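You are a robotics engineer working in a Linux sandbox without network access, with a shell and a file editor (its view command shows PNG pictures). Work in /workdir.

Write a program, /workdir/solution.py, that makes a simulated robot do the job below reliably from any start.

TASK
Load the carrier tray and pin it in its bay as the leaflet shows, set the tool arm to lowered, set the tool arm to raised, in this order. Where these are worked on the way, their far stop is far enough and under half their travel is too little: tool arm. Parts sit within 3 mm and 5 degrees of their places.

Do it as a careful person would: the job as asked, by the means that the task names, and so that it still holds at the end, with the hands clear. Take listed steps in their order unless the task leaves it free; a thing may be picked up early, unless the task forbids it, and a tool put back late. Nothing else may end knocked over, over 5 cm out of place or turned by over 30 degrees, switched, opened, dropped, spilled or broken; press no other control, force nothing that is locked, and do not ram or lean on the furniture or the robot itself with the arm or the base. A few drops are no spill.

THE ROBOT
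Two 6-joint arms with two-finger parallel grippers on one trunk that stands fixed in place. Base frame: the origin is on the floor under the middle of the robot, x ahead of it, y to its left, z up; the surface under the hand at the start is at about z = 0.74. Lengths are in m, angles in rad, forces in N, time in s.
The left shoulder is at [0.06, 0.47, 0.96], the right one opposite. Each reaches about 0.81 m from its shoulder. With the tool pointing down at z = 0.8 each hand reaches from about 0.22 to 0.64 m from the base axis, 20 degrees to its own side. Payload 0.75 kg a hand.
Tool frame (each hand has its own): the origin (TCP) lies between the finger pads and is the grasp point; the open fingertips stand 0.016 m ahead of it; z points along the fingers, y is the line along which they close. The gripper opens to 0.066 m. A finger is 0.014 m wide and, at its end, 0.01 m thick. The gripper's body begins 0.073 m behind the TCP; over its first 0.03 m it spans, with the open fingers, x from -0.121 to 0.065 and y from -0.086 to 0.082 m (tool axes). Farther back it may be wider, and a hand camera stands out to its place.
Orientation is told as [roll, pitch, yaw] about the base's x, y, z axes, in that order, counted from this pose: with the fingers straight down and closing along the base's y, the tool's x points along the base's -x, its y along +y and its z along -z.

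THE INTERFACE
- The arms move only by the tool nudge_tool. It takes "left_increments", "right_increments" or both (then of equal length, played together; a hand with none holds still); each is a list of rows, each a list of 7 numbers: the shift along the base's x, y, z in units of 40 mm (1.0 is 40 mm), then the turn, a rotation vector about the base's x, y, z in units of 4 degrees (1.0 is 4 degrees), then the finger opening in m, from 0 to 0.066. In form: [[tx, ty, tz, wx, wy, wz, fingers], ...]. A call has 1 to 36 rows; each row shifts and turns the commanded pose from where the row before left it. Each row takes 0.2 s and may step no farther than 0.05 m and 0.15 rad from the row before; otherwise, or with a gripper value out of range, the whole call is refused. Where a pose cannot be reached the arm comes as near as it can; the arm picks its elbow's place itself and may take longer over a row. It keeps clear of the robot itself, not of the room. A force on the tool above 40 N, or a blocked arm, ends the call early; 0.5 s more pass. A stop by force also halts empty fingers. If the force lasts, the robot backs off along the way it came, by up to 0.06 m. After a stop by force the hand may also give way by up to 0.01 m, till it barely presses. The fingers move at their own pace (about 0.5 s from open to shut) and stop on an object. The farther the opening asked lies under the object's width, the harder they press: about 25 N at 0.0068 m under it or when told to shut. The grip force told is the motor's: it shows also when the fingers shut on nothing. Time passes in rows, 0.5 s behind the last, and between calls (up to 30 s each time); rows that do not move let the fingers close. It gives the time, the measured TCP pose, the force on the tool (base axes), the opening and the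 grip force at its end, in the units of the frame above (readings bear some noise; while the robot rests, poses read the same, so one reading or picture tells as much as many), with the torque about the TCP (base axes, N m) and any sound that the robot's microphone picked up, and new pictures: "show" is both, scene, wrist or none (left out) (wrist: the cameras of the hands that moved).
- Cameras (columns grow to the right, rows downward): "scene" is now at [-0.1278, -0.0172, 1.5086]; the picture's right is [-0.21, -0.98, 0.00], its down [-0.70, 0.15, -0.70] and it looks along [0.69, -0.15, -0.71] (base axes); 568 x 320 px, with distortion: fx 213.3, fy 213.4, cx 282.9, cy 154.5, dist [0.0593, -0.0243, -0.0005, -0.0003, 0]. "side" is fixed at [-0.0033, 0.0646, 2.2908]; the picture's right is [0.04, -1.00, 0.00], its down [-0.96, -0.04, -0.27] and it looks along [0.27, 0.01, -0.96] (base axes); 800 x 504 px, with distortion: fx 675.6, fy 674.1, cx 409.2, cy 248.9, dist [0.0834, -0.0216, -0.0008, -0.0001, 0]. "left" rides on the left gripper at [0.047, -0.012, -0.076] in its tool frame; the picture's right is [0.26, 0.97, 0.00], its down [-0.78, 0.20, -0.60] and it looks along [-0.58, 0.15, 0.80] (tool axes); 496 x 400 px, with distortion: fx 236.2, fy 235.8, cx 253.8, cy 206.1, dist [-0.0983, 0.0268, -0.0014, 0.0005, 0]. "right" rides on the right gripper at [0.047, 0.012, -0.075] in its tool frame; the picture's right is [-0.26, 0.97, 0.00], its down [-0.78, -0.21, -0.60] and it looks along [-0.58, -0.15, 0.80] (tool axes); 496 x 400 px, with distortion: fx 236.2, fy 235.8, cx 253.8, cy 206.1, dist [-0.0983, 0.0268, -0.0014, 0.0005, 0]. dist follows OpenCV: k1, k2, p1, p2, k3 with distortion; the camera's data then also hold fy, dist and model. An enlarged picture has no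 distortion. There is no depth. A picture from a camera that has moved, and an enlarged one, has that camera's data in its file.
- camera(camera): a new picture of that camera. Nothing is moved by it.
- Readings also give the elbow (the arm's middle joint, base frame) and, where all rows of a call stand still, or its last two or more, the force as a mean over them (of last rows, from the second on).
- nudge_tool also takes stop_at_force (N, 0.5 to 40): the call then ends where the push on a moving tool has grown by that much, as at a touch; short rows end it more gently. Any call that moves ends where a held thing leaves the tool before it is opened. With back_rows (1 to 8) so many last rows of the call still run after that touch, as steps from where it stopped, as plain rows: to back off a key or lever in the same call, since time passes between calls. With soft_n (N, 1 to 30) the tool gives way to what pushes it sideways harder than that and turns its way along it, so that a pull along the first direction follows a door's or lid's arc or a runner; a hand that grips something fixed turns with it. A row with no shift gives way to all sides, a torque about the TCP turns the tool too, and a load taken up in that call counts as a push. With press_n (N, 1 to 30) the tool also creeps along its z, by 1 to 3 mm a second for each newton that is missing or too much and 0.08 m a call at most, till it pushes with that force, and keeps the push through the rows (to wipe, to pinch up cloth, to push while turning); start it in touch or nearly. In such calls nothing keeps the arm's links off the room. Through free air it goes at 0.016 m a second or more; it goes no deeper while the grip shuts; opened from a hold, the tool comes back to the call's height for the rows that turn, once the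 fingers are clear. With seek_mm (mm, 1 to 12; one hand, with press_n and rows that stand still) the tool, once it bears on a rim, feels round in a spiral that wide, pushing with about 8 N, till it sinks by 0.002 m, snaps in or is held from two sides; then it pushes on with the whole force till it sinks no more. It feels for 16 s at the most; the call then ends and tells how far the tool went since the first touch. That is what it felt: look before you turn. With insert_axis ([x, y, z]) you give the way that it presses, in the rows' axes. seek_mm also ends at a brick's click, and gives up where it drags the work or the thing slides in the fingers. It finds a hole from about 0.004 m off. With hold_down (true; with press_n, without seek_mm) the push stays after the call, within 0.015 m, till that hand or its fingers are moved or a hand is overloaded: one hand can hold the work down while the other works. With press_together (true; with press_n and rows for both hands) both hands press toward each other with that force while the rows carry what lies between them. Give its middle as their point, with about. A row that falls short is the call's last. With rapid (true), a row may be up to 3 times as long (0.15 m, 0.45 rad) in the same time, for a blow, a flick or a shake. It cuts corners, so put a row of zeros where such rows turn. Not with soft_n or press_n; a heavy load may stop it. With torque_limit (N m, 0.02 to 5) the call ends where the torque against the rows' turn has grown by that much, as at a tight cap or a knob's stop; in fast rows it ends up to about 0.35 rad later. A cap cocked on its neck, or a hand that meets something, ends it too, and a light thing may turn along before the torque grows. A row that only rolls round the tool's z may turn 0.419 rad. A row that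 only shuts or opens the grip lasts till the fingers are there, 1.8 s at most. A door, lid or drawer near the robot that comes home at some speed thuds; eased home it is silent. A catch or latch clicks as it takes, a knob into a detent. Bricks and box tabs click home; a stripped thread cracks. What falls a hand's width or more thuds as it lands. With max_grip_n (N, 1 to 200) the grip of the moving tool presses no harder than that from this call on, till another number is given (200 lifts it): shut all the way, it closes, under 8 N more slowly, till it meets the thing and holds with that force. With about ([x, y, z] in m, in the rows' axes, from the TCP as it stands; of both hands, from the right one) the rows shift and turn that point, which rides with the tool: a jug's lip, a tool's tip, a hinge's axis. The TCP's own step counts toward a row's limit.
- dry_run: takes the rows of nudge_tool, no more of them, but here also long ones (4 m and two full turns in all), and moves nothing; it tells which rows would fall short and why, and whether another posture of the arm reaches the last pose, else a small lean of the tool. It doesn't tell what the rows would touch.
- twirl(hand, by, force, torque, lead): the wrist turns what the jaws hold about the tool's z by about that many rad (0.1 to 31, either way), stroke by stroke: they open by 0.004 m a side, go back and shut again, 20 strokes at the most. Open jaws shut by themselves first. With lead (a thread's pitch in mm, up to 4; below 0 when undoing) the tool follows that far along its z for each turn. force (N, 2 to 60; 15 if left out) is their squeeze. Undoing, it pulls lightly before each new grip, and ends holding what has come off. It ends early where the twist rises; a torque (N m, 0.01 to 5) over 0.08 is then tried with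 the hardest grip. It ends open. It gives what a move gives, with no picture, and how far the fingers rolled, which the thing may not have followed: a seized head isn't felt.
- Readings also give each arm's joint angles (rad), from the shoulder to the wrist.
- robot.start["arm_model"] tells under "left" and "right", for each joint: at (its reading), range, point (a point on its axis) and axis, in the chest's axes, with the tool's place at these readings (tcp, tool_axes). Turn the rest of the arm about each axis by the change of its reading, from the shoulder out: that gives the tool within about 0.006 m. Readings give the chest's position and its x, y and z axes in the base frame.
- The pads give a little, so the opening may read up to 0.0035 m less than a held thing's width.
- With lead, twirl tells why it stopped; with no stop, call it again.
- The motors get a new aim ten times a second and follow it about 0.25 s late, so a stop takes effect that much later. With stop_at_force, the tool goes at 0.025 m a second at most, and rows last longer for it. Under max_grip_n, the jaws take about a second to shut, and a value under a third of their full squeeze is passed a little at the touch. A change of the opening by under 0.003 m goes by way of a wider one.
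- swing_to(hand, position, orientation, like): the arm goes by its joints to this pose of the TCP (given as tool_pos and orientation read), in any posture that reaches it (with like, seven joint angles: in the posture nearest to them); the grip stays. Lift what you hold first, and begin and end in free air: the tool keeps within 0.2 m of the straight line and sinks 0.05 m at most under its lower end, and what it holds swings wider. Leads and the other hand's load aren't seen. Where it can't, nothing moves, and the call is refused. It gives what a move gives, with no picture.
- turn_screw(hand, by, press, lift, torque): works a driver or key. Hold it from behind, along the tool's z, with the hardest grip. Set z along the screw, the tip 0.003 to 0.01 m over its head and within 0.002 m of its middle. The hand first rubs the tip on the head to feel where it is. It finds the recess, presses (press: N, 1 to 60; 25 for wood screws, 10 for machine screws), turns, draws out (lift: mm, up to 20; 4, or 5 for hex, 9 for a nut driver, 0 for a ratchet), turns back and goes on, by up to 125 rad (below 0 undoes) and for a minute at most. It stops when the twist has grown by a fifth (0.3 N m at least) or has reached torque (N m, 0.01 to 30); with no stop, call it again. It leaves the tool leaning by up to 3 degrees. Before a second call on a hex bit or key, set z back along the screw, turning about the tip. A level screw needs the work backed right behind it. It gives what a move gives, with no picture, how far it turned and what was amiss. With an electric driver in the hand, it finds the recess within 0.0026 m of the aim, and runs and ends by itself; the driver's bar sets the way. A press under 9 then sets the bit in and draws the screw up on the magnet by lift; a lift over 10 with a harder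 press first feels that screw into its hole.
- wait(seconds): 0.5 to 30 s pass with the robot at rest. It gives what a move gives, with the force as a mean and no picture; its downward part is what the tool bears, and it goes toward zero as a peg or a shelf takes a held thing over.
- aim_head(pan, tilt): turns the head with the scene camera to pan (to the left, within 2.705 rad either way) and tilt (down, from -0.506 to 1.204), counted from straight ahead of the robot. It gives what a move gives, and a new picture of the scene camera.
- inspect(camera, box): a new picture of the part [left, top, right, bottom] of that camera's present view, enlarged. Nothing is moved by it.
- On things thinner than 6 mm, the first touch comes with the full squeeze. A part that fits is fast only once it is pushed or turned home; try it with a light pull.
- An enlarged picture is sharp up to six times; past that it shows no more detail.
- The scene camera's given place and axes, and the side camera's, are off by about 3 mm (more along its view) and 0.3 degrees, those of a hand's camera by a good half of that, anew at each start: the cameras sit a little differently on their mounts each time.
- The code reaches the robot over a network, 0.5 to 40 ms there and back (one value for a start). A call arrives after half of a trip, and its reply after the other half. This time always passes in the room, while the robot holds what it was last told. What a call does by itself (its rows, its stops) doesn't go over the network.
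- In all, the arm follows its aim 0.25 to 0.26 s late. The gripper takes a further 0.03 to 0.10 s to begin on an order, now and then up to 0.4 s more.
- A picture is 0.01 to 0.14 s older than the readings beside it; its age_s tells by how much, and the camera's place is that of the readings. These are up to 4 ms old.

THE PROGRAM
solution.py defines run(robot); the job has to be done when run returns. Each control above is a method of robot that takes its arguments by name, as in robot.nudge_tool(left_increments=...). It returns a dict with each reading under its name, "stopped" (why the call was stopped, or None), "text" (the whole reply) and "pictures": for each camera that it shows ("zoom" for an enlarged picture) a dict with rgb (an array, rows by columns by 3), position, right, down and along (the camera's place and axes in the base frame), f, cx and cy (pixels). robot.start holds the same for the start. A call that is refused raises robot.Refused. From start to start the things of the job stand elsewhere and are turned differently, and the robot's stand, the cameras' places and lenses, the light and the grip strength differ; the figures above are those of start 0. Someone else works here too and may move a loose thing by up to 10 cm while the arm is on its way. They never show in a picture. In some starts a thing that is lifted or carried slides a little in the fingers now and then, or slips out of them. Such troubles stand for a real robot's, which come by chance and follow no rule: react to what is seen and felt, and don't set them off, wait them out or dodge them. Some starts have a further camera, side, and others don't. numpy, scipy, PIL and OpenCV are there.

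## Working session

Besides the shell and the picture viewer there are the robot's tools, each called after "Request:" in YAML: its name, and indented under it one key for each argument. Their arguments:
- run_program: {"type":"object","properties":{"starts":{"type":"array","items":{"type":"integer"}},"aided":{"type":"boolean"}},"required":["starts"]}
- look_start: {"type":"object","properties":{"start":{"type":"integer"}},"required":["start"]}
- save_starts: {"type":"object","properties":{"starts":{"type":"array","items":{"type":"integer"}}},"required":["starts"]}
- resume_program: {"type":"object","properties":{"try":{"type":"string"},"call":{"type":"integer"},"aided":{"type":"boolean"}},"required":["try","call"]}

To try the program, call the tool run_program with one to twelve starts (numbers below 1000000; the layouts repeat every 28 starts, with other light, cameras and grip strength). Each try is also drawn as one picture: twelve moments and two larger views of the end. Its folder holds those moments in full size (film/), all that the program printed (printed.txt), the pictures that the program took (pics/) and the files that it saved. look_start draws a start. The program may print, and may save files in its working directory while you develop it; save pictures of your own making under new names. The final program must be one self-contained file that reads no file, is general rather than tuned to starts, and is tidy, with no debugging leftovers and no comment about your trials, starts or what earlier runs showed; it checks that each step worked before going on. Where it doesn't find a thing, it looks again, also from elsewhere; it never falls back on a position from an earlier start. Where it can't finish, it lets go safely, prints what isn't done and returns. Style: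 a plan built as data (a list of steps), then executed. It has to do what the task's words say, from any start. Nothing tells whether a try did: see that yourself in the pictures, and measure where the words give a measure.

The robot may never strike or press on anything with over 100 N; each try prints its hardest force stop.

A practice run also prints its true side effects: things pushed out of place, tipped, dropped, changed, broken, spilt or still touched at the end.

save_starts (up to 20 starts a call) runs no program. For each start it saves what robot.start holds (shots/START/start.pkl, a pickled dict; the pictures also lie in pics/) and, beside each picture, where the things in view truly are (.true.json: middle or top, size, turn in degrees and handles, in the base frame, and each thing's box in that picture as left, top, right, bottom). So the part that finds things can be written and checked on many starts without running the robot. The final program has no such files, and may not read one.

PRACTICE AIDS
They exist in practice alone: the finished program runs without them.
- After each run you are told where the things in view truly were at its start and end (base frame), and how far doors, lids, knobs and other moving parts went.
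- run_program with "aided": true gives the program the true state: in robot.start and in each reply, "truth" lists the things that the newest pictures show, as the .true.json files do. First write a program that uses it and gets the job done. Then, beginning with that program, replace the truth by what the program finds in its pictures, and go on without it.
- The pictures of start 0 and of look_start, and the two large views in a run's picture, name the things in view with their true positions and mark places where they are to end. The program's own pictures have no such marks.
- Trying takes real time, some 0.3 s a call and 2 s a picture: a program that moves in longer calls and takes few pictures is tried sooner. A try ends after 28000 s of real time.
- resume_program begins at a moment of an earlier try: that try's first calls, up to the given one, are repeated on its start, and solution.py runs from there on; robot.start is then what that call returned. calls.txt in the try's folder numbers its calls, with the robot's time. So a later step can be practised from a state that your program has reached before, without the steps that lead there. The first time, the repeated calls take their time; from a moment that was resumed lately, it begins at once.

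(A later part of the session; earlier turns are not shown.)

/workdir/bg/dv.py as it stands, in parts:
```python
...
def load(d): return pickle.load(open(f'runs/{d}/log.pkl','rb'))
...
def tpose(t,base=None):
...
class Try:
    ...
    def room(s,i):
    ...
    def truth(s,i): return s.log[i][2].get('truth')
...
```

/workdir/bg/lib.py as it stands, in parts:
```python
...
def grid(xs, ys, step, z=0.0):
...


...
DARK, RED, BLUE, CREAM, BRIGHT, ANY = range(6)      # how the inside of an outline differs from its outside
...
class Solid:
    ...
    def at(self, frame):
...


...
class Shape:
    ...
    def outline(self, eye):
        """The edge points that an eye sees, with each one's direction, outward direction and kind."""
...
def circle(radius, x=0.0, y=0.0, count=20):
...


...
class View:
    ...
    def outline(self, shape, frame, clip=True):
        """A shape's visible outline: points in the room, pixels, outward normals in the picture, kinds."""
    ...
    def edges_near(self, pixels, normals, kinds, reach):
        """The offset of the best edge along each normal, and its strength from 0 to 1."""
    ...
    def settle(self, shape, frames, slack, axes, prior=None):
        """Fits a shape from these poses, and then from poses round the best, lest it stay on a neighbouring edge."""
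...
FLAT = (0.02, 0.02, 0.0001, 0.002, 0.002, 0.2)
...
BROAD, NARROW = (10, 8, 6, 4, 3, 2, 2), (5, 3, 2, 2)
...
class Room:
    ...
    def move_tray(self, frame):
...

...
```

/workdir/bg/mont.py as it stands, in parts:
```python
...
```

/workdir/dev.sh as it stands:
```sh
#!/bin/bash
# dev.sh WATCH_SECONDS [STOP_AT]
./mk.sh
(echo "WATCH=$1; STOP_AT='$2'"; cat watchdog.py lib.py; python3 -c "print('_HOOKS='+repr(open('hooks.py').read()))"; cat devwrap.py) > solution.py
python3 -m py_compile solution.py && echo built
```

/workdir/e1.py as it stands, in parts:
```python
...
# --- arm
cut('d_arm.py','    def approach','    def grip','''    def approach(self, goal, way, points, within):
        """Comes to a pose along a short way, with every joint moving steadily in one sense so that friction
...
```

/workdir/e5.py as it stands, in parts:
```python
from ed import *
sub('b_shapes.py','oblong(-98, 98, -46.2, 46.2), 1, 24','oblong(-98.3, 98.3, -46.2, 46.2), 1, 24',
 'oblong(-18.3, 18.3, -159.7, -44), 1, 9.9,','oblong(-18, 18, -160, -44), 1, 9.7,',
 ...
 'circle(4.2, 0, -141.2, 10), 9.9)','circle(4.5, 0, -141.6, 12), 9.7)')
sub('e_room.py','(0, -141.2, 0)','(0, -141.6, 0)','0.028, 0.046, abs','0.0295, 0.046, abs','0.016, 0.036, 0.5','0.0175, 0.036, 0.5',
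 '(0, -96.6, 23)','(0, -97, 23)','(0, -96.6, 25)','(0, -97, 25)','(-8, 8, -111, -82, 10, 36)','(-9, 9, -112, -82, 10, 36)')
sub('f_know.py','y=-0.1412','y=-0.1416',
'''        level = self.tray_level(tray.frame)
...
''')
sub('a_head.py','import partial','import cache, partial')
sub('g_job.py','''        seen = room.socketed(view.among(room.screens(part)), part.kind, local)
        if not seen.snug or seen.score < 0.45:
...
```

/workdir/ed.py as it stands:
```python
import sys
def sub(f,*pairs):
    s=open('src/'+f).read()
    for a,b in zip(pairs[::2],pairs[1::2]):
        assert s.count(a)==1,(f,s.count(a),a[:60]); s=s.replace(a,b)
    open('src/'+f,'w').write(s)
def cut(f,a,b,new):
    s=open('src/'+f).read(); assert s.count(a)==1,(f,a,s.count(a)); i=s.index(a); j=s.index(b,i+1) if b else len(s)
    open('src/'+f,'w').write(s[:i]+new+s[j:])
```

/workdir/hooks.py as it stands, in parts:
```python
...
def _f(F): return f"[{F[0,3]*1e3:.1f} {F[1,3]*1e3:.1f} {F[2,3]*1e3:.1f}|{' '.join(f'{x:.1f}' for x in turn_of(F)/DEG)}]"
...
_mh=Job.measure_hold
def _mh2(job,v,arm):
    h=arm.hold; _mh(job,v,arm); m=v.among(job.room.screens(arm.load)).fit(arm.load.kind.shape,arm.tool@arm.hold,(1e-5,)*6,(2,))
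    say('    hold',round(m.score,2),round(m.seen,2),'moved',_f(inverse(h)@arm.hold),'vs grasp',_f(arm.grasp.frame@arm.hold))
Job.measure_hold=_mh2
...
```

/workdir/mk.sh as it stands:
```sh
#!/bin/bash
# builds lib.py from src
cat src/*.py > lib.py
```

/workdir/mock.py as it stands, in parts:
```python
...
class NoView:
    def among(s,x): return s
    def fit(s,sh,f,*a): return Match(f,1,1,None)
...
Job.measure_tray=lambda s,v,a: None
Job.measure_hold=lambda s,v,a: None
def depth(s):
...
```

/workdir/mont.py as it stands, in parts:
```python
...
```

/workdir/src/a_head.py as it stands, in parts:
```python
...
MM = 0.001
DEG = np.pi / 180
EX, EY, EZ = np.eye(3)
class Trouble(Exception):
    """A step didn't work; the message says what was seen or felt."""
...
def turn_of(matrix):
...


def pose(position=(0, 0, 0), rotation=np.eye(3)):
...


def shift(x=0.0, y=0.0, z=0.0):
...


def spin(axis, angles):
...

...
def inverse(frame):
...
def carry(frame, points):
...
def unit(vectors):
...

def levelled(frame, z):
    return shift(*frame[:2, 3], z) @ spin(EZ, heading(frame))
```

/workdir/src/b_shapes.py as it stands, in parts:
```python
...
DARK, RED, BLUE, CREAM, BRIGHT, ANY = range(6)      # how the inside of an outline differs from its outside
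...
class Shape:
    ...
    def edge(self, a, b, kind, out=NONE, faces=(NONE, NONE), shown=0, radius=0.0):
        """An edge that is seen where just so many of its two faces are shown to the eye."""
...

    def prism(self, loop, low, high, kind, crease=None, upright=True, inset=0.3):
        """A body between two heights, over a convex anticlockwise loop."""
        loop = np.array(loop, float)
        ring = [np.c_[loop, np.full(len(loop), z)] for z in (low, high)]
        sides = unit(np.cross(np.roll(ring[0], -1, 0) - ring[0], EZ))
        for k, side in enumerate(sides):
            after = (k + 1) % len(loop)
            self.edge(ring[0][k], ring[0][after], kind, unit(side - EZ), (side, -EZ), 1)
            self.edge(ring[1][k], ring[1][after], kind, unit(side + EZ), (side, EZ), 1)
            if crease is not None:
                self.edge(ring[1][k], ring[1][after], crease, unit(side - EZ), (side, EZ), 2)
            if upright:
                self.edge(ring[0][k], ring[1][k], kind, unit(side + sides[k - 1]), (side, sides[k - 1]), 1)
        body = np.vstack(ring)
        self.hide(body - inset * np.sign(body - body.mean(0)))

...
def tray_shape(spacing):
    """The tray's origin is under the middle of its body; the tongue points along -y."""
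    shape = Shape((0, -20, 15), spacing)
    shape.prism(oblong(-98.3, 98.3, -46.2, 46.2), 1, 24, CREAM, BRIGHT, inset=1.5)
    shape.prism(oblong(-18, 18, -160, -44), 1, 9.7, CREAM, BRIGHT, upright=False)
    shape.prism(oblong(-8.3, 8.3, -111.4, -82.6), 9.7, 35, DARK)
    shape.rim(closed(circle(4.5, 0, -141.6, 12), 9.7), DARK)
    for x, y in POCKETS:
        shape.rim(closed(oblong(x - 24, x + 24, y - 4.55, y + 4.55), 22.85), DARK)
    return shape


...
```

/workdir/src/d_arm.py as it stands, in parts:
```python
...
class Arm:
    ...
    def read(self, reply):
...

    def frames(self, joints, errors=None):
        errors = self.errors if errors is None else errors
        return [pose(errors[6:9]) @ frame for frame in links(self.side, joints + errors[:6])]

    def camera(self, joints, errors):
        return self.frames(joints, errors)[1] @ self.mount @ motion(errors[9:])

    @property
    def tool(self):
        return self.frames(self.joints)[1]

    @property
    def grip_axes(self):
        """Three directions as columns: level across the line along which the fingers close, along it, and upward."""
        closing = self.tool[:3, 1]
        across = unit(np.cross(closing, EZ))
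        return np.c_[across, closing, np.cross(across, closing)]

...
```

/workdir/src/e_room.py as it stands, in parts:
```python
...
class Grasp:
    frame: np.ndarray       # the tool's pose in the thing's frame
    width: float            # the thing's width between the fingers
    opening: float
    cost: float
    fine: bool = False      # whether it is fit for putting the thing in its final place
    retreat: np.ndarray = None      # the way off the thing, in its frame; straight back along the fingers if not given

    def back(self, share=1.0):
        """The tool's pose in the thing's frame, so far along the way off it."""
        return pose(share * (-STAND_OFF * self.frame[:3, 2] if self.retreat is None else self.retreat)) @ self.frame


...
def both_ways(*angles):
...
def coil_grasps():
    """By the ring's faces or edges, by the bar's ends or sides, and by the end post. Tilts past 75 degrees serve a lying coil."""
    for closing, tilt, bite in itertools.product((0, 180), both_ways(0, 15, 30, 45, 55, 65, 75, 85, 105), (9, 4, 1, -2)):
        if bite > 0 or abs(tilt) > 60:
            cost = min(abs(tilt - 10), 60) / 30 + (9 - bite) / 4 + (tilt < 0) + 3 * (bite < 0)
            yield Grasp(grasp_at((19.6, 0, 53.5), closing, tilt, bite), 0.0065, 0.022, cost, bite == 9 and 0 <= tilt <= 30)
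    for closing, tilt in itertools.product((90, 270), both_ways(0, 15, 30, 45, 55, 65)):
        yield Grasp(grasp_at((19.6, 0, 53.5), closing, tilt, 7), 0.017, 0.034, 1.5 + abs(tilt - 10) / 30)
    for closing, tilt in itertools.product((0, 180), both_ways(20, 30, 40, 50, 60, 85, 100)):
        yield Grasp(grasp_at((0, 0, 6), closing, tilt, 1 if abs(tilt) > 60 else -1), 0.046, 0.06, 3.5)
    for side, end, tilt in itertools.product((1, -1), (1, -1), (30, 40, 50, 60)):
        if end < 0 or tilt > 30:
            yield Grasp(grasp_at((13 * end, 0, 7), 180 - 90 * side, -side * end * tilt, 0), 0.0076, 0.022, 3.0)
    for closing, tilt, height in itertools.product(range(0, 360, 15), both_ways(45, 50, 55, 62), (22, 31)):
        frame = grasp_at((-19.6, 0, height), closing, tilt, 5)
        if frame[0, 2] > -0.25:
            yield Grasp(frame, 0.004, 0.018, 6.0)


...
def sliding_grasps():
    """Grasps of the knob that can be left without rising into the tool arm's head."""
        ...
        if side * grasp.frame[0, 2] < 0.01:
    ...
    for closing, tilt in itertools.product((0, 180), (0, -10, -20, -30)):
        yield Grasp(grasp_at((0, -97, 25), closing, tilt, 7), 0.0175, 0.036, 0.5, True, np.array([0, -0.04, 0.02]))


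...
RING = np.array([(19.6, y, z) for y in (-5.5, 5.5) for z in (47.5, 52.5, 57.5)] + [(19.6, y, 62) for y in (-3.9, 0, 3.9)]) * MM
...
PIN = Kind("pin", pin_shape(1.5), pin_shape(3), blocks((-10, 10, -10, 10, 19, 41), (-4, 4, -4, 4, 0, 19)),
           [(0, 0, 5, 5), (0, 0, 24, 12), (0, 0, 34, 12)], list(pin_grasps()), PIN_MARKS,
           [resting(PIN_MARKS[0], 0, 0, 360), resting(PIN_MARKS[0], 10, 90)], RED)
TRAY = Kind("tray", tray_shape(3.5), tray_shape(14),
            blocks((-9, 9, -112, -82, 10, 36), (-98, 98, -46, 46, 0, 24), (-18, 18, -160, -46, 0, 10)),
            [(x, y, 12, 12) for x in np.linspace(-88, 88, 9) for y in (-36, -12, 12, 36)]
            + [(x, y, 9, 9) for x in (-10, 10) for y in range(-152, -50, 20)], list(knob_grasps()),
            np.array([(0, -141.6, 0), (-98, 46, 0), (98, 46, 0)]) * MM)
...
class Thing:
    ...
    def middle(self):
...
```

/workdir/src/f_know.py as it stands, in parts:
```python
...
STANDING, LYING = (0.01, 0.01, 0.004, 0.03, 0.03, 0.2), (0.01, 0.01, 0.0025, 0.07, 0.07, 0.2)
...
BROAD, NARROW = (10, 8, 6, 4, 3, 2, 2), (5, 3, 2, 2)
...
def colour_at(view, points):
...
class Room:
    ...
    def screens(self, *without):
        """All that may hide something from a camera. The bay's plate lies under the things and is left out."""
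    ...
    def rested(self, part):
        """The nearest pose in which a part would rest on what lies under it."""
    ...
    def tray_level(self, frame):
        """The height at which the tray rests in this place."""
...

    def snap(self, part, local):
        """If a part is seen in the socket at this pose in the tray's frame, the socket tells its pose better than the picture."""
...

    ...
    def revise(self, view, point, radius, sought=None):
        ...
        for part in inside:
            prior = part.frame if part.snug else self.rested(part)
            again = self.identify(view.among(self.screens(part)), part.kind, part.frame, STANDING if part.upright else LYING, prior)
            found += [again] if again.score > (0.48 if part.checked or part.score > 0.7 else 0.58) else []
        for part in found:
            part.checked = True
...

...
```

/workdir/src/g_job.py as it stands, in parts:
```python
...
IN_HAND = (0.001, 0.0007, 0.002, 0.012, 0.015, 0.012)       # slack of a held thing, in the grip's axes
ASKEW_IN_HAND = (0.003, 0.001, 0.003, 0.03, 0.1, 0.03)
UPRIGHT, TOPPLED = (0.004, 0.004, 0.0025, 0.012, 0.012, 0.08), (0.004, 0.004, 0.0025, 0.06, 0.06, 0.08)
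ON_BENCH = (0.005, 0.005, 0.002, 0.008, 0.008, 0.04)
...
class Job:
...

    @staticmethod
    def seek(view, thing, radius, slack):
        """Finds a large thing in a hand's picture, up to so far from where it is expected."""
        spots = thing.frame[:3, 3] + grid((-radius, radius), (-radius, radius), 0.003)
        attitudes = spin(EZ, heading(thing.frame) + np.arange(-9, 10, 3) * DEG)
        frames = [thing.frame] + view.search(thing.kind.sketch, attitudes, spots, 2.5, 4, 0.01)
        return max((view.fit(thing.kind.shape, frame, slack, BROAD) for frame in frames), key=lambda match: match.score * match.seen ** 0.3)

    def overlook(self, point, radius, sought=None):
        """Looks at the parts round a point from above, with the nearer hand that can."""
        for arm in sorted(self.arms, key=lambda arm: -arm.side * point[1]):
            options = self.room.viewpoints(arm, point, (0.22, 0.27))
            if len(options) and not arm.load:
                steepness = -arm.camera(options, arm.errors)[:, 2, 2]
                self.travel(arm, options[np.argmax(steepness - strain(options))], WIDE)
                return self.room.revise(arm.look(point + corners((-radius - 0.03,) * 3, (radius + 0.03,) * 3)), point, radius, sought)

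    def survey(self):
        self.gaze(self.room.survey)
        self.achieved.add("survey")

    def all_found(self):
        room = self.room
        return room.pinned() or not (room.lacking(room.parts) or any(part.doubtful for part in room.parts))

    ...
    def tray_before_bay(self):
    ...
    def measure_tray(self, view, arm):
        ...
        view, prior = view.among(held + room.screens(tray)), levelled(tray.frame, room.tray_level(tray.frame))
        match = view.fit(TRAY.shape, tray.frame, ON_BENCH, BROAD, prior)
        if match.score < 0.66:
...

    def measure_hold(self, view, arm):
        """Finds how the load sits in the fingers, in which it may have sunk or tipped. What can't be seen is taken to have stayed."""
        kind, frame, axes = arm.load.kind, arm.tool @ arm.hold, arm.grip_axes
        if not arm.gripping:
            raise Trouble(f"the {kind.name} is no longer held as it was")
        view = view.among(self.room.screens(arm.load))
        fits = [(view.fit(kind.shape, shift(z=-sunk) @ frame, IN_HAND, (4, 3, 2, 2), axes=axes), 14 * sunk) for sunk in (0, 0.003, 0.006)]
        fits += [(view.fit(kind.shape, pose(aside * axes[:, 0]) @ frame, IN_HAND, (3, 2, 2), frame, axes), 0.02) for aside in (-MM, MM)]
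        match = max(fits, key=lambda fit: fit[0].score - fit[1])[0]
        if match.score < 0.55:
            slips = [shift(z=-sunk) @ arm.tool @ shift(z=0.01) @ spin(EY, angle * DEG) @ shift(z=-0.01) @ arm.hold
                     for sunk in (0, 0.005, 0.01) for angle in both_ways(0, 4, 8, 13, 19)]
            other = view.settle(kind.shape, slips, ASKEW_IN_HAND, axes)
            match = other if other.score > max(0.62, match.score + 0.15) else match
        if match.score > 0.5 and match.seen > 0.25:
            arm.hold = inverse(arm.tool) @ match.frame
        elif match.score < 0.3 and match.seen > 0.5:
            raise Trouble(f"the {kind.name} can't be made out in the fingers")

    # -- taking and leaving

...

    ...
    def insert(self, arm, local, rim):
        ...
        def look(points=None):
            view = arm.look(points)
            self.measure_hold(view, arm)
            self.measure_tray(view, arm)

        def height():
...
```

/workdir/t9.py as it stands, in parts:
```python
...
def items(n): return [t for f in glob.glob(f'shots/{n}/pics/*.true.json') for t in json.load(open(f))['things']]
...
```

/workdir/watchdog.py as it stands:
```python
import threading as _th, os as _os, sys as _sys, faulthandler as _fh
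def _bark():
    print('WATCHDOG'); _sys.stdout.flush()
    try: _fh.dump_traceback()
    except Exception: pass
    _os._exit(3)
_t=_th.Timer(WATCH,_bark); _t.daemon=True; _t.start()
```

View /workdir/pics/m.png

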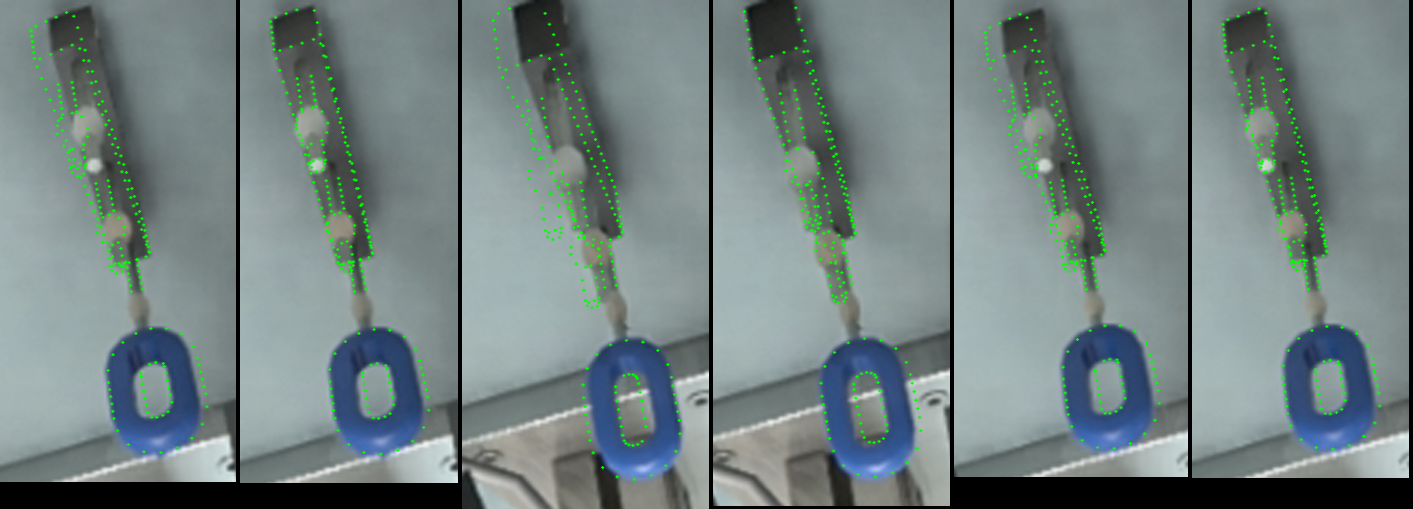

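```bash
cd /workdir && python3 - <<'E'
from ed import *
cut('f_know.py','''    @staticmethod
    def identify(''','''    def snap(''','''    @staticmethod
    def judged(view, kind, match, expected):
        """The part that a match stands for. A coil counts for nothing if its ring has another colour."""
        right = kind is PIN or colour_at(view, carry(match.frame, RING)) == kind.colour
        askew = np.linalg.norm(match.frame[2, :3] - expected[2, :3])
        return Thing(kind, match.frame, right * match.score * min(1.0, match.seen / 0.45) - 0.3 * max(askew - 0.05, 0))

    def identify(self, view, kind, frame, slack):
        """Fits a part near this pose."""
        match = view.fit(kind.sketch, frame, slack, (5, 4, 3))
        if match.score > 0.4:
            match = view.fit(kind.shape, match.frame, slack, (3, 2, 2), frame)
        return self.judged(view, kind, match, frame)

    def find_again(self, view, part):
        """Fits a known part, from many poses round its own if need be."""
        view, slack = view.among(self.screens(part)), STANDING if part.upright else LYING
        prior = part.frame if part.snug else self.rested(part)
        match = view.fit(part.kind.shape, part.frame, slack, BROAD[2:], prior)
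        if match.score < 0.62 and match.seen > 0.3:
            match = view.settle(part.kind.shape, [match.frame, part.frame, prior], slack, level_axes(view.frame[:3, 0]), prior)
        return self.judged(view, part.kind, match, prior)

''')
cut('f_know.py','''            prior = part.frame if part.snug else self.rested(part)
            again = self.identify(view.among''','''        for part in found:''','''            again = self.find_again(view, part)
            found += [again] if again.score > (0.5 if part.checked or part.score > 0.7 else 0.6) else []
''')
sub('a_head.py','''def levelled(frame, z):''','''def level_axes(sideways):
    """Three directions as columns: level across this direction, along it, and upward."""
    across = unit(np.cross(sideways, EZ))
    return np.c_[across, sideways, np.cross(across, sideways)]


def levelled(frame, z):''')
cut('d_arm.py','''        """Three directions as columns: level across the line''','''    @property
    def gripping''','''        return level_axes(self.tool[:3, 1])

''')
sub('e_room.py','''    retreat: np.ndarray = None ''','''    swivels: bool = False   # whether the thing may turn in the fingers about its upright
    retreat: np.ndarray = None ''','yield Grasp(frame, 0.004, 0.018, 6.0)','yield Grasp(frame, 0.003, 0.018, 6.0, swivels=True)',
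'0.0175, 0.036, 0.5, True, np.array([0, -0.04, 0.02]))','0.0175, 0.036, 0.5, True, retreat=np.array([0, -0.04, 0.02]))')
cut('g_job.py','''    def measure_hold(self''','''    # -- taking and leaving''','''    def measure_hold(self, view, arm):
        """Finds how the load sits in the fingers, in which it may have sunk, tipped or turned. What can't be seen
        is taken to have stayed. Gives False if the load is in sight and still can't be made out."""
        kind, frame, axes = arm.load.kind, arm.tool @ arm.hold, arm.grip_axes
        if not arm.gripping:
            raise Trouble(f"the {kind.name} is no longer held as it was")
        view, tips = view.among(self.room.screens(arm.load)), pose(carry(arm.tool, (0, 0, 0.01)))
        fits = [(view.fit(kind.shape, shift(z=-sunk) @ frame, IN_HAND, (4, 3, 2, 2), axes=axes), 14 * sunk) for sunk in (0, 0.003, 0.006)]
        fits += [(view.fit(kind.shape, pose(aside * axes[:, 0]) @ frame, IN_HAND, (3, 2, 2), frame, axes), 0.02) for aside in (-MM, MM)]
        match = max(fits, key=lambda fit: fit[0].score - fit[1])[0]
        if match.score < 0.55:
            turns = [spin(axis, angle * DEG) for axis in [axes[:, 1]] + [frame[:3, 2]] * arm.grasp.swivels for angle in both_ways(0, 4, 8, 13, 19)]
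            slips = [shift(z=-sunk) @ tips @ turned @ inverse(tips) @ frame for sunk in (0, 0.005, 0.01) for turned in turns]
            other = view.settle(kind.shape, slips, SWIVELLED if arm.grasp.swivels else ASKEW_IN_HAND, axes)
            match = other if other.score > max(0.6, match.score + 0.15) else match
        if match.score > 0.5 and match.seen > 0.25:
            arm.hold = inverse(arm.tool) @ match.frame
        return match.score > 0.3 or match.seen < 0.5

''')
sub('g_job.py','ASKEW_IN_HAND = (0.003, 0.001, 0.003, 0.03, 0.1, 0.03)','ASKEW_IN_HAND, SWIVELLED = (0.003, 0.001, 0.003, 0.03, 0.1, 0.03), (0.003, 0.003, 0.003, 0.05, 0.1, 0.1)',
'''            self.measure_hold(view, arm)
            self.measure_tray(view, arm)
''','''            if not self.measure_hold(view, arm):
                raise Trouble(f"the {part.kind.name} can't be made out in the fingers")
            self.measure_tray(view, arm)
''')
s=open('hooks.py').read()
s=s.replace("h=arm.hold; _mh(job,v,arm);","h=arm.hold; r=_mh(job,v,arm);").replace("'vs grasp',_f(arm.grasp.frame@arm.hold))","'vs grasp',_f(arm.grasp.frame@arm.hold)); return r")
open('hooks.py','w').write(s)
s=open('mock.py').read(); s=s.replace("Job.measure_hold=lambda s,v,a: None","Job.measure_hold=lambda s,v,a: True"); open('mock.py','w').write(s)
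E
./mk.sh; cat > t53.py <<'E'
from dv import *
import copy,time
U=Try('022_start8')
for i in (129,142,155):
    R=U.room(i); v=U.view(i); part=[p for p in R.parts if p.kind.colour==BLUE and p.frame[0,3]>.55][0]; t=time.time(); a=R.find_again(v,part); print(i,a.score,a.frame[:3,3]*1e3,time.time()-t)
T=Try('022_start2')
for i in (190,193,203):
    R=T.room(i); J=Job(T); J.room=R; arm=R.arms[1]; arm.grasp=Grasp(None,.003,.018,0,swivels=True); h=arm.hold; t=time.time(); r=J.measure_hold(T.view(i),arm)
    print(i,r,(inverse(h)@arm.hold)[:3,3]*1e3,turn_of(inverse(h)@arm.hold)/DEG,T.view(i).fit(arm.load.kind.shape,arm.tool@arm.hold,(1e-5,)*6,(2,)).score,time.time()-t)
# foot edges
def variant(which):
    s=copy.deepcopy(TRAY.shape); t=s.table; foot=(np.abs(t[:,2]-.001)<1e-6)&(t[:,17]==CREAM)
    if which==1: foot&=t[:,1]<-.0465
    if which: t[foot,17]=ANY
    return s
V=[variant(k) for k in range(3)]
for run in ('022_start3','022_start18','020_start12'):
    T=Try(run); rows={'bench':[],'plate':[]}
    for i,w in T.views.items():
        if w['eye']=='scene' or i<60: continue
        R=T.room(i); arm=R.arms[w['eye']=='right']
        if not R.tray or np.linalg.norm(arm.tool[:2,3]-R.tray.middle[:2])>.17 or (arm.load and arm.load.kind is TRAY): continue
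        v=T.view(i); held=[s.at(arm.tool@arm.hold) for s in arm.load.kind.shape.solids] if arm.load else []
        v=v.among(held+R.screens(R.tray)); pr=levelled(R.tray.frame,R.tray_level(R.tray.frame)); o=[]
        for s in V:
            ms=[v.fit(s,pose(a)@pr,ON_BENCH,BROAD) for a in [(0,0,0),(.003,0,0),(-.003,0,0),(0,.003,0),(0,-.003,0)]]
            o+=[ms[0].score,np.linalg.norm(ms[0].frame[:3,3]-R.tray.frame[:3,3])*1e3,np.mean([np.linalg.norm(m.frame[:3,3]-ms[0].frame[:3,3])>.002 for m in ms])]
        if ms[0].seen>.08: rows['plate' if pr[2,3]>.745 else 'bench'].append(o)
    for k,r in rows.items():
        if r: print(run,k,len(r),np.mean(r,0),'min',np.min(r,0)[::3],'max',np.max(r,0)[1::3])
E
OMP_NUM_THREADS=1 timeout 560 python3 t53.py
```

```text
129 0.6357340167081033 [ 590.32 -164.55  740.06] 10.265105485916138
142 0.5919328112393801 [ 590.2  -164.72  739.66] 8.030867338180542
155 0.6375211301625922 [ 590.44 -164.08  740.21] 9.262766599655151
190 True [-0.19  1.96  0.24] [-0.06  1.14  0.96] 0.7037620402889766 7.5550384521484375
193 True [-0.56  3.09  0.73] [0.03 0.83 5.17] 0.7475812548071858 12.114812135696411
203 False [0. 0. 0.] [0. 0. 0.] 0.048079900867802026 13.986947774887085
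022_start3 bench 26 [0.8  0.91 0.08 0.8  0.91 0.08 0.8  0.91 0.08] min [0.72 0.72 0.73] max [2.96 2.96 2.82]
022_start3 plate 6 [0.66 1.35 0.1  0.68 1.4  0.1  0.68 1.46 0.1 ] min [0.54 0.56 0.58] max [2.45 2.47 2.44]
022_start18 bench 26 [0.77 0.6  0.05 0.77 0.59 0.05 0.75 0.65 0.02] min [0.65 0.65 0.65] max [1.97 1.93 1.93]
022_start18 plate 6 [0.59 1.44 0.1  0.62 1.41 0.1  0.66 1.43 0.1 ] min [0.48 0.49 0.5 ] max [2.94 3.11 3.31]
020_start12 bench 2 [0.83 0.24 0.   0.83 0.28 0.   0.85 0.27 0.  ] min [0.83 0.82 0.84] max [0.24 0.29 0.3 ]
020_start12 plate 12 [0.64 1.21 0.12 0.67 1.32 0.18 0.68 1.24 0.15] min [0.47 0.53 0.53] max [2.46 2.6  2.46]
```

```bash
cd /workdir && rm -f pics/m.png; cat > t54.py <<'E'
from dv import *
import copy
def variant(which):
    s=copy.deepcopy(TRAY.shape); t=s.table; foot=(np.abs(t[:,2]-.001)<1e-6)&(t[:,17]==CREAM)
    if which: t[foot,17]=ANY
    return s
ims=[]
for run,i in (('022_start3',374),('022_start18',386),('020_start12',213)):
    T=Try(run); R=T.room(i); v=T.view(i).among(R.screens(R.tray)); pr=levelled(R.tray.frame,.75)
    for k in (0,1):
        s=variant(k); ms=[v.fit(s,R.tray.frame,ON_BENCH,r,pr) for r in (NARROW,BROAD)]+[v.fit(s,pose(a)@pr,ON_BENCH,BROAD) for a in grid((-.006,.007),(-.006,.007),.006)]
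        print(run,k,[(round(m.score,2),round((inverse(R.tray.frame)@m.frame)[1,3]*1e3,1)) for m in ms])
    m=ms[0]; p,px,n,k=v.outline(s,m.frame); o,st=v.edges_near(px,n,k,2); im=np.ascontiguousarray(cv2.resize(v.rgb[...,::-1],(496,400)))
    for a,b,c in zip(px,o,st): cv2.circle(im,tuple(a.astype(int)),2,(0,255,0) if c*np.exp(-.5*b*b)>.4 else (0,0,255),-1)
    ims.append(im)
cv2.imwrite('pics/m.png',np.hstack(ims))
E
python3 t54.py; cat bg/out.txt | tail -4 | cut -c1-230
```

```text
022_start3 0 [(0.55, np.float64(-1.0)), (0.54, np.float64(-1.0)), (0.29, np.float64(-6.8)), (0.61, np.float64(-6.4)), (0.26, np.float64(-6.5)), (0.3, np.float64(1.7)), (0.54, np.float64(-1.0)), (0.28, np.float64(1.7)), (0.26, np.float64(11.2)), (0.41, np.float64(7.5)), (0.25, np.float64(11.7))]
022_start3 1 [(0.58, np.float64(-1.2)), (0.58, np.float64(-1.2)), (0.31, np.float64(-6.6)), (0.63, np.float64(-6.3)), (0.29, np.float64(-2.4)), (0.29, np.float64(0.6)), (0.58, np.float64(-1.2)), (0.34, np.float64(1.5)), (0.27, np.float64(12.4)), (0.42, np.float64(8.6)), (0.28, np.float64(12.2))]
022_start18 0 [(0.48, np.float64(-0.6)), (0.48, np.float64(-1.4)), (0.19, np.float64(-7.7)), (0.54, np.float64(-7.1)), (0.28, np.float64(-7.9)), (0.22, np.float64(1.5)), (0.48, np.float64(-1.5)), (0.31, np.float64(1.4)), (0.23, np.float64(11.9)), (0.41, np.float64(11.6)), (0.29, np.float64(11.8))]
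022_start18 1 [(0.5, np.float64(-0.6)), (0.5, np.float64(-1.8)), (0.26, np.float64(-7.2)), (0.55, np.float64(-7.0)), (0.32, np.float64(-7.1)), (0.3, np.float64(1.2)), (0.5, np.float64(-1.9)), (0.34, np.float64(-2.8)), (0.29, np.float64(12.1)), (0.4, np.float64(12.2)), (0.29, np.float64(12.7))]
020_start12 0 [(0.57, np.float64(-0.5)), (0.57, np.float64(-0.5)), (0.23, np.float64(-8.0)), (0.55, np.float64(-6.0)), (0.23, np.float64(-8.0)), (0.2, np.float64(1.9)), (0.57, np.float64(-0.5)), (0.29, np.float64(1.7)), (0.21, np.float64(11.0)), (0.55, np.float64(-2.3)), (0.22, np.float64(10.6))]
020_start12 1 [(0.62, np.float64(-0.9)), (0.62, np.float64(-0.9)), (0.23, np.float64(-6.8)), (0.57, np.float64(-5.8)), (0.25, np.float64(-7.2)), (0.28, np.float64(-2.0)), (0.62, np.float64(-0.9)), (0.31, np.float64(-2.1)), (0.3, np.float64(11.7)), (0.62, np.float64(-0.8)), (0.25, np.float64(11.8))]
27 85s calls 212 rows 2418 gap 2 redL0/15 redL0/15 bluR>4/15 bluL0/15 blaR>4/15 blaL0/15 bluR>6/30 bluL2/15 blaR>7/55 blaL2/15 pinR>4/30 traL0/0 traL0/0 pinR2/30 handler 90 
9 189s calls 228 rows 2583 gap 4 bluL1/15 blaR>4/15 blaL0/15 redR>7/55 redL0/15 blaR>4/15 blaL0/15 bluR>5/45 bluL0/15 redR>5/15 redL2/15 traL0/0 traL0/0 pinL>12/90 pinL4/55 handler 90 
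109 141s calls 230 rows 2606 gap 4 blaL1/15 redR>4/15 redL0/15 bluR>7/55 bluL0/15 redR>5/15 redL2/15 bluR>7/45 bluL2/15 blaR>4/15 blaL0/15 traL0/0 traL0/0 pinL>12/90 pinL4/45 handler 90 
13 68s calls 183 rows 2054 gap 2 bluL0/15 blaL0/15 blaL2/15 redL>11/45 redL2/15 bluR>4/15 bluL0/15 redR>5/15 redL2/15 traL0/0 traL0/0 pinL2/30 handler 90 
```

View /workdir/pics/m.png

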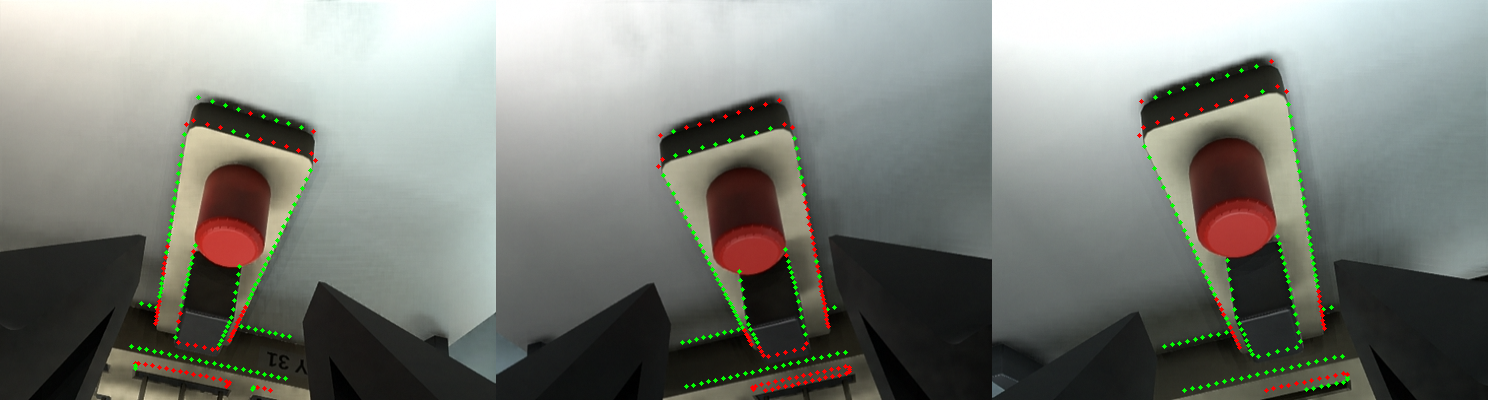

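```bash
cd /workdir && python3 - <<'E'
from ed import *
cut('g_job.py','''        match = view.fit(TRAY.shape, tray.frame, ON_BENCH, BROAD, prior)''','''    def measure_hold''','''        least, rivalry = (0.4, 0.12) if self.tray_before_bay() else (0.55, 0.03)     # in the bay little of it is seen
        match = view.fit(TRAY.shape, tray.frame, ON_BENCH, BROAD, prior)
        if match.score < 0.66:
            rivals = [view.fit(TRAY.shape, pose(aside) @ prior, ON_BENCH, BROAD) for aside in grid((-0.006, 0.007), (-0.006, 0.007), 0.006)]
            match = max(rivals + [match], key=lambda other: other.score + rivalry * (other is match))
        if match.score < least:
            raise Trouble("the tray isn't where it was")
        room.move_tray(match.frame)

''')
sub('g_job.py','''            turns = [spin(axis, angle * DEG) for axis in [axes[:, 1]] + [frame[:3, 2]] * arm.grasp.swivels for angle in both_ways(0, 4, 8, 13, 19)]
            slips = [shift(z=-sunk) @ tips @ turned @ inverse(tips) @ frame for sunk in (0, 0.005, 0.01) for turned in turns]
            other = view.settle(kind.shape, slips, SWIVELLED if arm.grasp.swivels else ASKEW_IN_HAND, axes)
''','''            slips = [shift(z=-sunk) @ spin(axes[:, 1], angle * DEG) for sunk in (0, 0.005, 0.01) for angle in both_ways(0, 4, 8, 13, 19)]
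            slips += [spin(frame[:3, 2], angle * DEG) for angle in range(-90, 91, 6) if arm.grasp.swivels]
            other = view.settle(kind.shape, tips @ slips @ inverse(tips) @ frame, SWIVELLED if arm.grasp.swivels else ASKEW_IN_HAND, axes)
''')
sub('b_shapes.py','''    def prism(self, loop, low, high, kind, crease=None, upright=True, inset=0.3):''','''    def prism(self, loop, low, high, kind, crease=None, upright=True, inset=0.3, foot=None):''',
'''self.edge(ring[0][k], ring[0][after], kind, unit(side - EZ)''','''self.edge(ring[0][k], ring[0][after], foot or kind, unit(side - EZ)''',
'1, 24, CREAM, BRIGHT, inset=1.5)','1, 24, CREAM, BRIGHT, inset=1.5, foot=ANY)','1, 9.7, CREAM, BRIGHT, upright=False)','1, 9.7, CREAM, BRIGHT, upright=False, foot=ANY)')
E
./mk.sh; cat > t55.py <<'E'
from dv import *
import time,glob
T=Try('022_start2')
for i in (193,203,212):
    R=T.room(i); J=Job(T); J.room=R; arm=R.arms[1]; arm.grasp=Grasp(None,.003,.018,0,swivels=True); h=arm.hold; t=time.time(); r=J.measure_hold(T.view(i),arm)
    print(i,r,(inverse(h)@arm.hold)[:3,3]*1e3,turn_of(inverse(h)@arm.hold)/DEG,T.view(i).fit(arm.load.kind.shape,arm.tool@arm.hold,(1e-5,)*6,(2,)).score,time.time()-t)
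# scene-camera tray fit against the truth
for run in ('022_start2','022_start3','022_start18','022_start8'):
    T=Try(run); o=[]
    for i,w in T.views.items():
        if w['eye']!='scene' or i<45 or T.log[i][0]!='inspect': continue
        R=T.room(i); tr=[t for t in T.truth(i) or [] if t['name']=='carrier tray']
        if not tr or not R.tray: continue
        F=tpose(tr[0]); v=T.view(i).among(R.screens(R.tray)); m=v.fit(TRAY.shape,F,FLAT,BROAD[2:],levelled(F,R.tray_level(F)))
        if m.seen>.8: o.append([m.score,*(inverse(F)@m.frame)[:2,3]*1e3])
    print(run,np.array(o).round(2).tolist()[::2])
E
OMP_NUM_THREADS=1 python3 t55.py; for r in 3 18; do grep -A12 "w 0.004" runs/022_start$r/dev.txt | grep -v "parts \[\|go miss" | cut -c1-150 | grep "hold\|grip"; done
```

```text
193 True [-0.37  3.12  0.56] [-0.01  0.73  5.17] 0.7484063855754319 8.031087398529053
203 True [-2.71 10.2   0.74] [ 0.82  1.11 27.56] 0.6667639785914198 5.621062994003296
212 True [-3.18 10.43  1.15] [ 0.23  1.14 28.89] 0.667046691269746 6.20340371131897
022_start2 [[0.88, -4.83, 0.52], [0.85, -5.01, 0.59], [0.86, -5.01, 0.59]]
022_start3 [[0.86, 1.82, 0.84], [0.79, 1.12, -1.39], [0.81, 0.94, -1.3], [0.84, 2.13, -1.48]]
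022_start18 [[0.91, 0.6, 2.56], [0.81, 2.15, -0.94], [0.8, 2.1, -0.83], [0.82, 2.34, -1.52]]
022_start8 [[0.88, -2.57, -0.68], [0.88, -2.29, -0.59], [0.88, -2.29, -0.6]]
[223 949s]   grip 0.0 gap 2.2
[225 951s]     hold 0.58 0.52 moved [0.0 0.8 0.7|0.3 0.0 -0.1] vs grasp [-0.3 -0.0 0.4|0.4 0.3 -0.3]
[228 963s]     hold 0.68 0.52 moved [-0.0 0.0 -0.2|0.2 0.1 0.0] vs grasp [-0.3 0.0 0.2|0.6 0.4 -0.3]
```

```bash
cd /workdir && ./dev.sh 2300
```

```text
built
```

Request:
run_program:
  starts: [2,8,9,10]
  aided: true

```text
start 2: the program ran to its end; ended at 1332 s after 468 calls; force stops 0; side effects: none; picture: runs/023_start2/film.png
truly, at the start (base frame, m): carrier tray middle [0.494, 0.253, 0.758], turned 122.0 degrees; sample coil middle [0.558, -0.385, 0.773], turned 86.0 degrees; sample coil middle [0.557, -0.25, 0.773], turned 121.0 degrees; sample coil middle [0.323, -0.22, 0.773], turned -45.0 degrees; sample coil middle [0.494, -0.043, 0.783], turned 88.0 degrees; sample coil middle [0.441, -0.203, 0.747], turned 120.0 degrees; sample coil middle [0.579, -0.071, 0.783], turned -35.0 degrees; index pin middle [0.279, 0.002, 0.76], turned 44.0 degrees; tool arm middle [0.555, -0.071, 0.981], slid to 0.0 (shut 0.0, open 0.08); fifth feeler middle [0.533, -0.07, 0.913], slid to -0.0 (shut 0.0, open 0.007)
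truly, at the end (base frame, m): carrier tray middle [0.498, -0.05, 0.768], turned -90.0 degrees; sample coil middle [0.577, 0.013, 0.795], turned -90.0 degrees; sample coil middle [0.534, -0.11, 0.795], turned -90.0 degrees; sample coil middle [0.578, -0.109, 0.795], turned -90.0 degrees; sample coil middle [0.533, 0.012, 0.795], turned -90.0 degrees; sample coil middle [0.534, -0.048, 0.795], turned -90.0 degrees; sample coil middle [0.578, -0.048, 0.795], turned -90.0 degrees; index pin middle [0.413, -0.05, 0.761], turned -106.0 degrees; tool arm middle [0.555, -0.071, 0.981], slid to 0.0001 (shut 0.0, open 0.08)
truly, parts that move: tool arm slides from 0 (shut) to 80 (open) mm: 0 at the start, 0 to 80 on the way, 0.1 at the end; fifth feeler slides from 0 (shut) to 7 (open) mm: -0 at the start, -0 to 3.2 on the way, -0 at the end; first feeler slides from 0 (shut) to 7 (open) mm: -0 at the start, -0 to -0 on the way, -0 at the end; sixth feeler slides from 0 (shut) to 7 (open) mm: -0 at the start, -0 to 3.2 on the way, -0 at the end; fourth feeler slides from 0 (shut) to 7 (open) mm: -0 at the start, -0 to 3.2 on the way, -0 at the end; third feeler slides from 0 (shut) to 7 (open) mm: -0 at the start, -0 to -0 on the way, -0 at the end; second feeler slides from 0 (shut) to 7 (open) mm: -0 at the start, -0 to -0 on the way, -0 at the end
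calls 469 real 1192 cpu 361

start 8: the program ran to its end; ended at 1288 s after 464 calls; force stops 0; side effects: none; picture: runs/023_start8/film.png
truly, at the start (base frame, m): carrier tray middle [0.419, 0.293, 0.758], turned 5.0 degrees; sample coil middle [0.448, -0.01, 0.783], turned -143.0 degrees; sample coil middle [0.472, 0.072, 0.783], turned 51.0 degrees; sample coil middle [0.594, -0.162, 0.773], turned 86.0 degrees; sample coil middle [0.435, -0.055, 0.783], turned -179.0 degrees; sample coil middle [0.375, 0.005, 0.783], turned 39.0 degrees; sample coil middle [0.455, -0.24, 0.773], turned 127.0 degrees; index pin middle [0.405, 0.108, 0.76], turned -178.0 degrees; tool arm middle [0.505, -0.021, 0.981], slid to 0.0 (shut 0.0, open 0.08); fourth feeler middle [0.483, 0.041, 0.913], slid to -0.0 (shut 0.0, open 0.007); fifth feeler middle [0.483, -0.02, 0.913], slid to -0.0 (shut 0.0, open 0.007)
truly, at the end (base frame, m): carrier tray middle [0.448, 0.0, 0.768], turned -90.0 degrees; sample coil middle [0.526, 0.062, 0.795], turned -89.0 degrees; sample coil middle [0.527, 0.001, 0.795], turned -90.0 degrees; sample coil middle [0.528, -0.061, 0.795], turned -90.0 degrees; sample coil middle [0.483, 0.06, 0.795], turned -90.0 degrees; sample coil middle [0.483, -0.001, 0.795], turned -90.0 degrees; sample coil middle [0.483, -0.06, 0.795], turned -90.0 degrees; index pin middle [0.363, -0.001, 0.761], turned 114.0 degrees; tool arm middle [0.505, -0.021, 0.981], slid to 0.0 (shut 0.0, open 0.08)
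truly, parts that move: tool arm slides from 0 (shut) to 80 (open) mm: 0 at the start, 0 to 80 on the way, 0 at the end; fourth feeler slides from 0 (shut) to 7 (open) mm: -0 at the start, -0 to 3.2 on the way, -0 at the end; fifth feeler slides from 0 (shut) to 7 (open) mm: -0 at the start, -0 to 3.2 on the way, -0 at the end; first feeler slides from 0 (shut) to 7 (open) mm: -0 at the start, -0 to -0 on the way, -0 at the end; sixth feeler slides from 0 (shut) to 7 (open) mm: -0 at the start, -0 to 3.2 on the way, -0 at the end; third feeler slides from 0 (shut) to 7 (open) mm: -0 at the start, -0 to 3.2 on the way, -0 at the end; second feeler slides from 0 (shut) to 7 (open) mm: -0 at the start, -0 to 3.2 on the way, -0 at the end
clear the tray's way: the pin isn't where it was
pin the tray: the pin doesn't sit right
calls 465 real 1192 cpu 361

start 9: the program ran to its end; ended at 1130 s after 404 calls; force stops 0; side effects: none; picture: runs/023_start9/film.png
truly, at the start (base frame, m): carrier tray middle [0.512, 0.467, 0.758], turned -174.0 degrees; sample coil middle [0.329, -0.356, 0.773], turned 64.0 degrees; sample coil middle [0.512, 0.003, 0.783], turned 9.0 degrees; sample coil middle [0.283, -0.227, 0.773], turned 76.0 degrees; sample coil middle [0.325, -0.112, 0.773], turned 39.0 degrees; sample coil middle [0.58, -0.166, 0.773], turned 161.0 degrees; sample coil middle [0.457, -0.102, 0.773], turned 146.0 degrees; index pin middle [0.605, 0.266, 0.75], turned -18.0 degrees; tool arm middle [0.555, 0.029, 0.981], slid to 0.0 (shut 0.0, open 0.08); fourth feeler middle [0.533, 0.091, 0.913], slid to -0.0 (shut 0.0, open 0.007); fifth feeler middle [0.533, 0.03, 0.913], slid to -0.0 (shut 0.0, open 0.007); sixth feeler middle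 [0.533, -0.031, 0.913], slid to -0.0 (shut 0.0, open 0.007)
truly, at the end (base frame, m): carrier tray middle [0.498, 0.049, 0.768], turned -90.0 degrees; sample coil middle [0.577, 0.111, 0.795], turned -90.0 degrees; sample coil middle [0.577, 0.049, 0.795], turned -90.0 degrees; sample coil middle [0.533, 0.11, 0.795], turned -90.0 degrees; sample coil middle [0.576, -0.011, 0.795], turned -89.0 degrees; sample coil middle [0.533, 0.049, 0.795], turned -90.0 degrees; sample coil middle [0.532, -0.012, 0.795], turned -90.0 degrees; index pin middle [0.413, 0.05, 0.761], turned 144.0 degrees; tool arm middle [0.555, 0.029, 0.981], slid to 0.0001 (shut 0.0, open 0.08)
truly, parts that move: tool arm slides from 0 (shut) to 80 (open) mm: 0 at the start, 0 to 80 on the way, 0.1 at the end; fourth feeler slides from 0 (shut) to 7 (open) mm: -0 at the start, -0 to 3.2 on the way, -0 at the end; fifth feeler slides from 0 (shut) to 7 (open) mm: -0 at the start, -0 to 3.2 on the way, -0 at the end; sixth feeler slides from 0 (shut) to 7 (open) mm: -0 at the start, -0 to 3.2 on the way, -0 at the end; first feeler slides from 0 (shut) to 7 (open) mm: -0 at the start, -0 to 3.2 on the way, -0 at the end; second feeler slides from 0 (shut) to 7 (open) mm: -0 at the start, -0 to 3.2 on the way, -0 at the end; third feeler slides from 0 (shut) to 7 (open) mm: -0 at the start, -0 to -0 on the way, -0 at the end
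calls 405 real 1050 cpu 309

start 10: the program ran to its end; ended at 1032 s after 379 calls; force stops 0; side effects: none; picture: runs/023_start10/film.png
truly, at the start (base frame, m): carrier tray middle [0.417, 0.353, 0.758], turned 168.0 degrees; sample coil middle [0.328, 0.029, 0.783], turned -168.0 degrees; sample coil middle [0.551, -0.264, 0.773], turned -120.0 degrees; sample coil middle [0.495, 0.058, 0.783], turned -77.0 degrees; sample coil middle [0.401, 0.016, 0.783], turned -10.0 degrees; sample coil middle [0.414, -0.113, 0.747], turned 122.0 degrees; sample coil middle [0.385, -0.339, 0.773], turned 80.0 degrees; index pin middle [0.33, 0.2, 0.76], turned 27.0 degrees; tool arm middle [0.555, 0.029, 0.981], slid to 0.0 (shut 0.0, open 0.08); fifth feeler middle [0.533, 0.031, 0.913], slid to -0.0 (shut 0.0, open 0.007); fourth feeler middle [0.533, 0.092, 0.913], slid to -0.0 (shut 0.0, open 0.007); sixth feeler middle [0.533, -0.03, 0.913], slid to -0.0 (shut 0.0, open 0.007)
truly, at the end (base frame, m): carrier tray middle [0.498, 0.05, 0.768], turned -90.0 degrees; sample coil middle [0.578, 0.111, 0.795], turned -91.0 degrees; sample coil middle [0.533, -0.01, 0.795], turned -91.0 degrees; sample coil middle [0.534, 0.111, 0.795], turned -90.0 degrees; sample coil middle [0.577, -0.012, 0.795], turned -91.0 degrees; sample coil middle [0.534, 0.051, 0.795], turned -90.0 degrees; sample coil middle [0.577, 0.05, 0.795], turned -90.0 degrees; index pin middle [0.413, 0.05, 0.761], turned -33.0 degrees; tool arm middle [0.555, 0.029, 0.981], slid to -0.0 (shut 0.0, open 0.08)
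truly, parts that move: tool arm slides from 0 (shut) to 80 (open) mm: 0 at the start, 0 to 80 on the way, -0 at the end; fifth feeler slides from 0 (shut) to 7 (open) mm: -0 at the start, -0 to 3.2 on the way, -0 at the end; fourth feeler slides from 0 (shut) to 7 (open) mm: -0 at the start, -0 to 5.8 on the way, -0 at the end; sixth feeler slides from 0 (shut) to 7 (open) mm: -0 at the start, -0 to 3.2 on the way, -0 at the end; first feeler slides from 0 (shut) to 7 (open) mm: -0 at the start, -0 to 3.2 on the way, -0 at the end; second feeler slides from 0 (shut) to 7 (open) mm: -0 at the start, -0 to 3.2 on the way, -0 at the end; third feeler slides from 0 (shut) to 7 (open) mm: -0 at the start, -0 to 3.2 on the way, -0 at the end
calls 380 real 947 cpu 268
```

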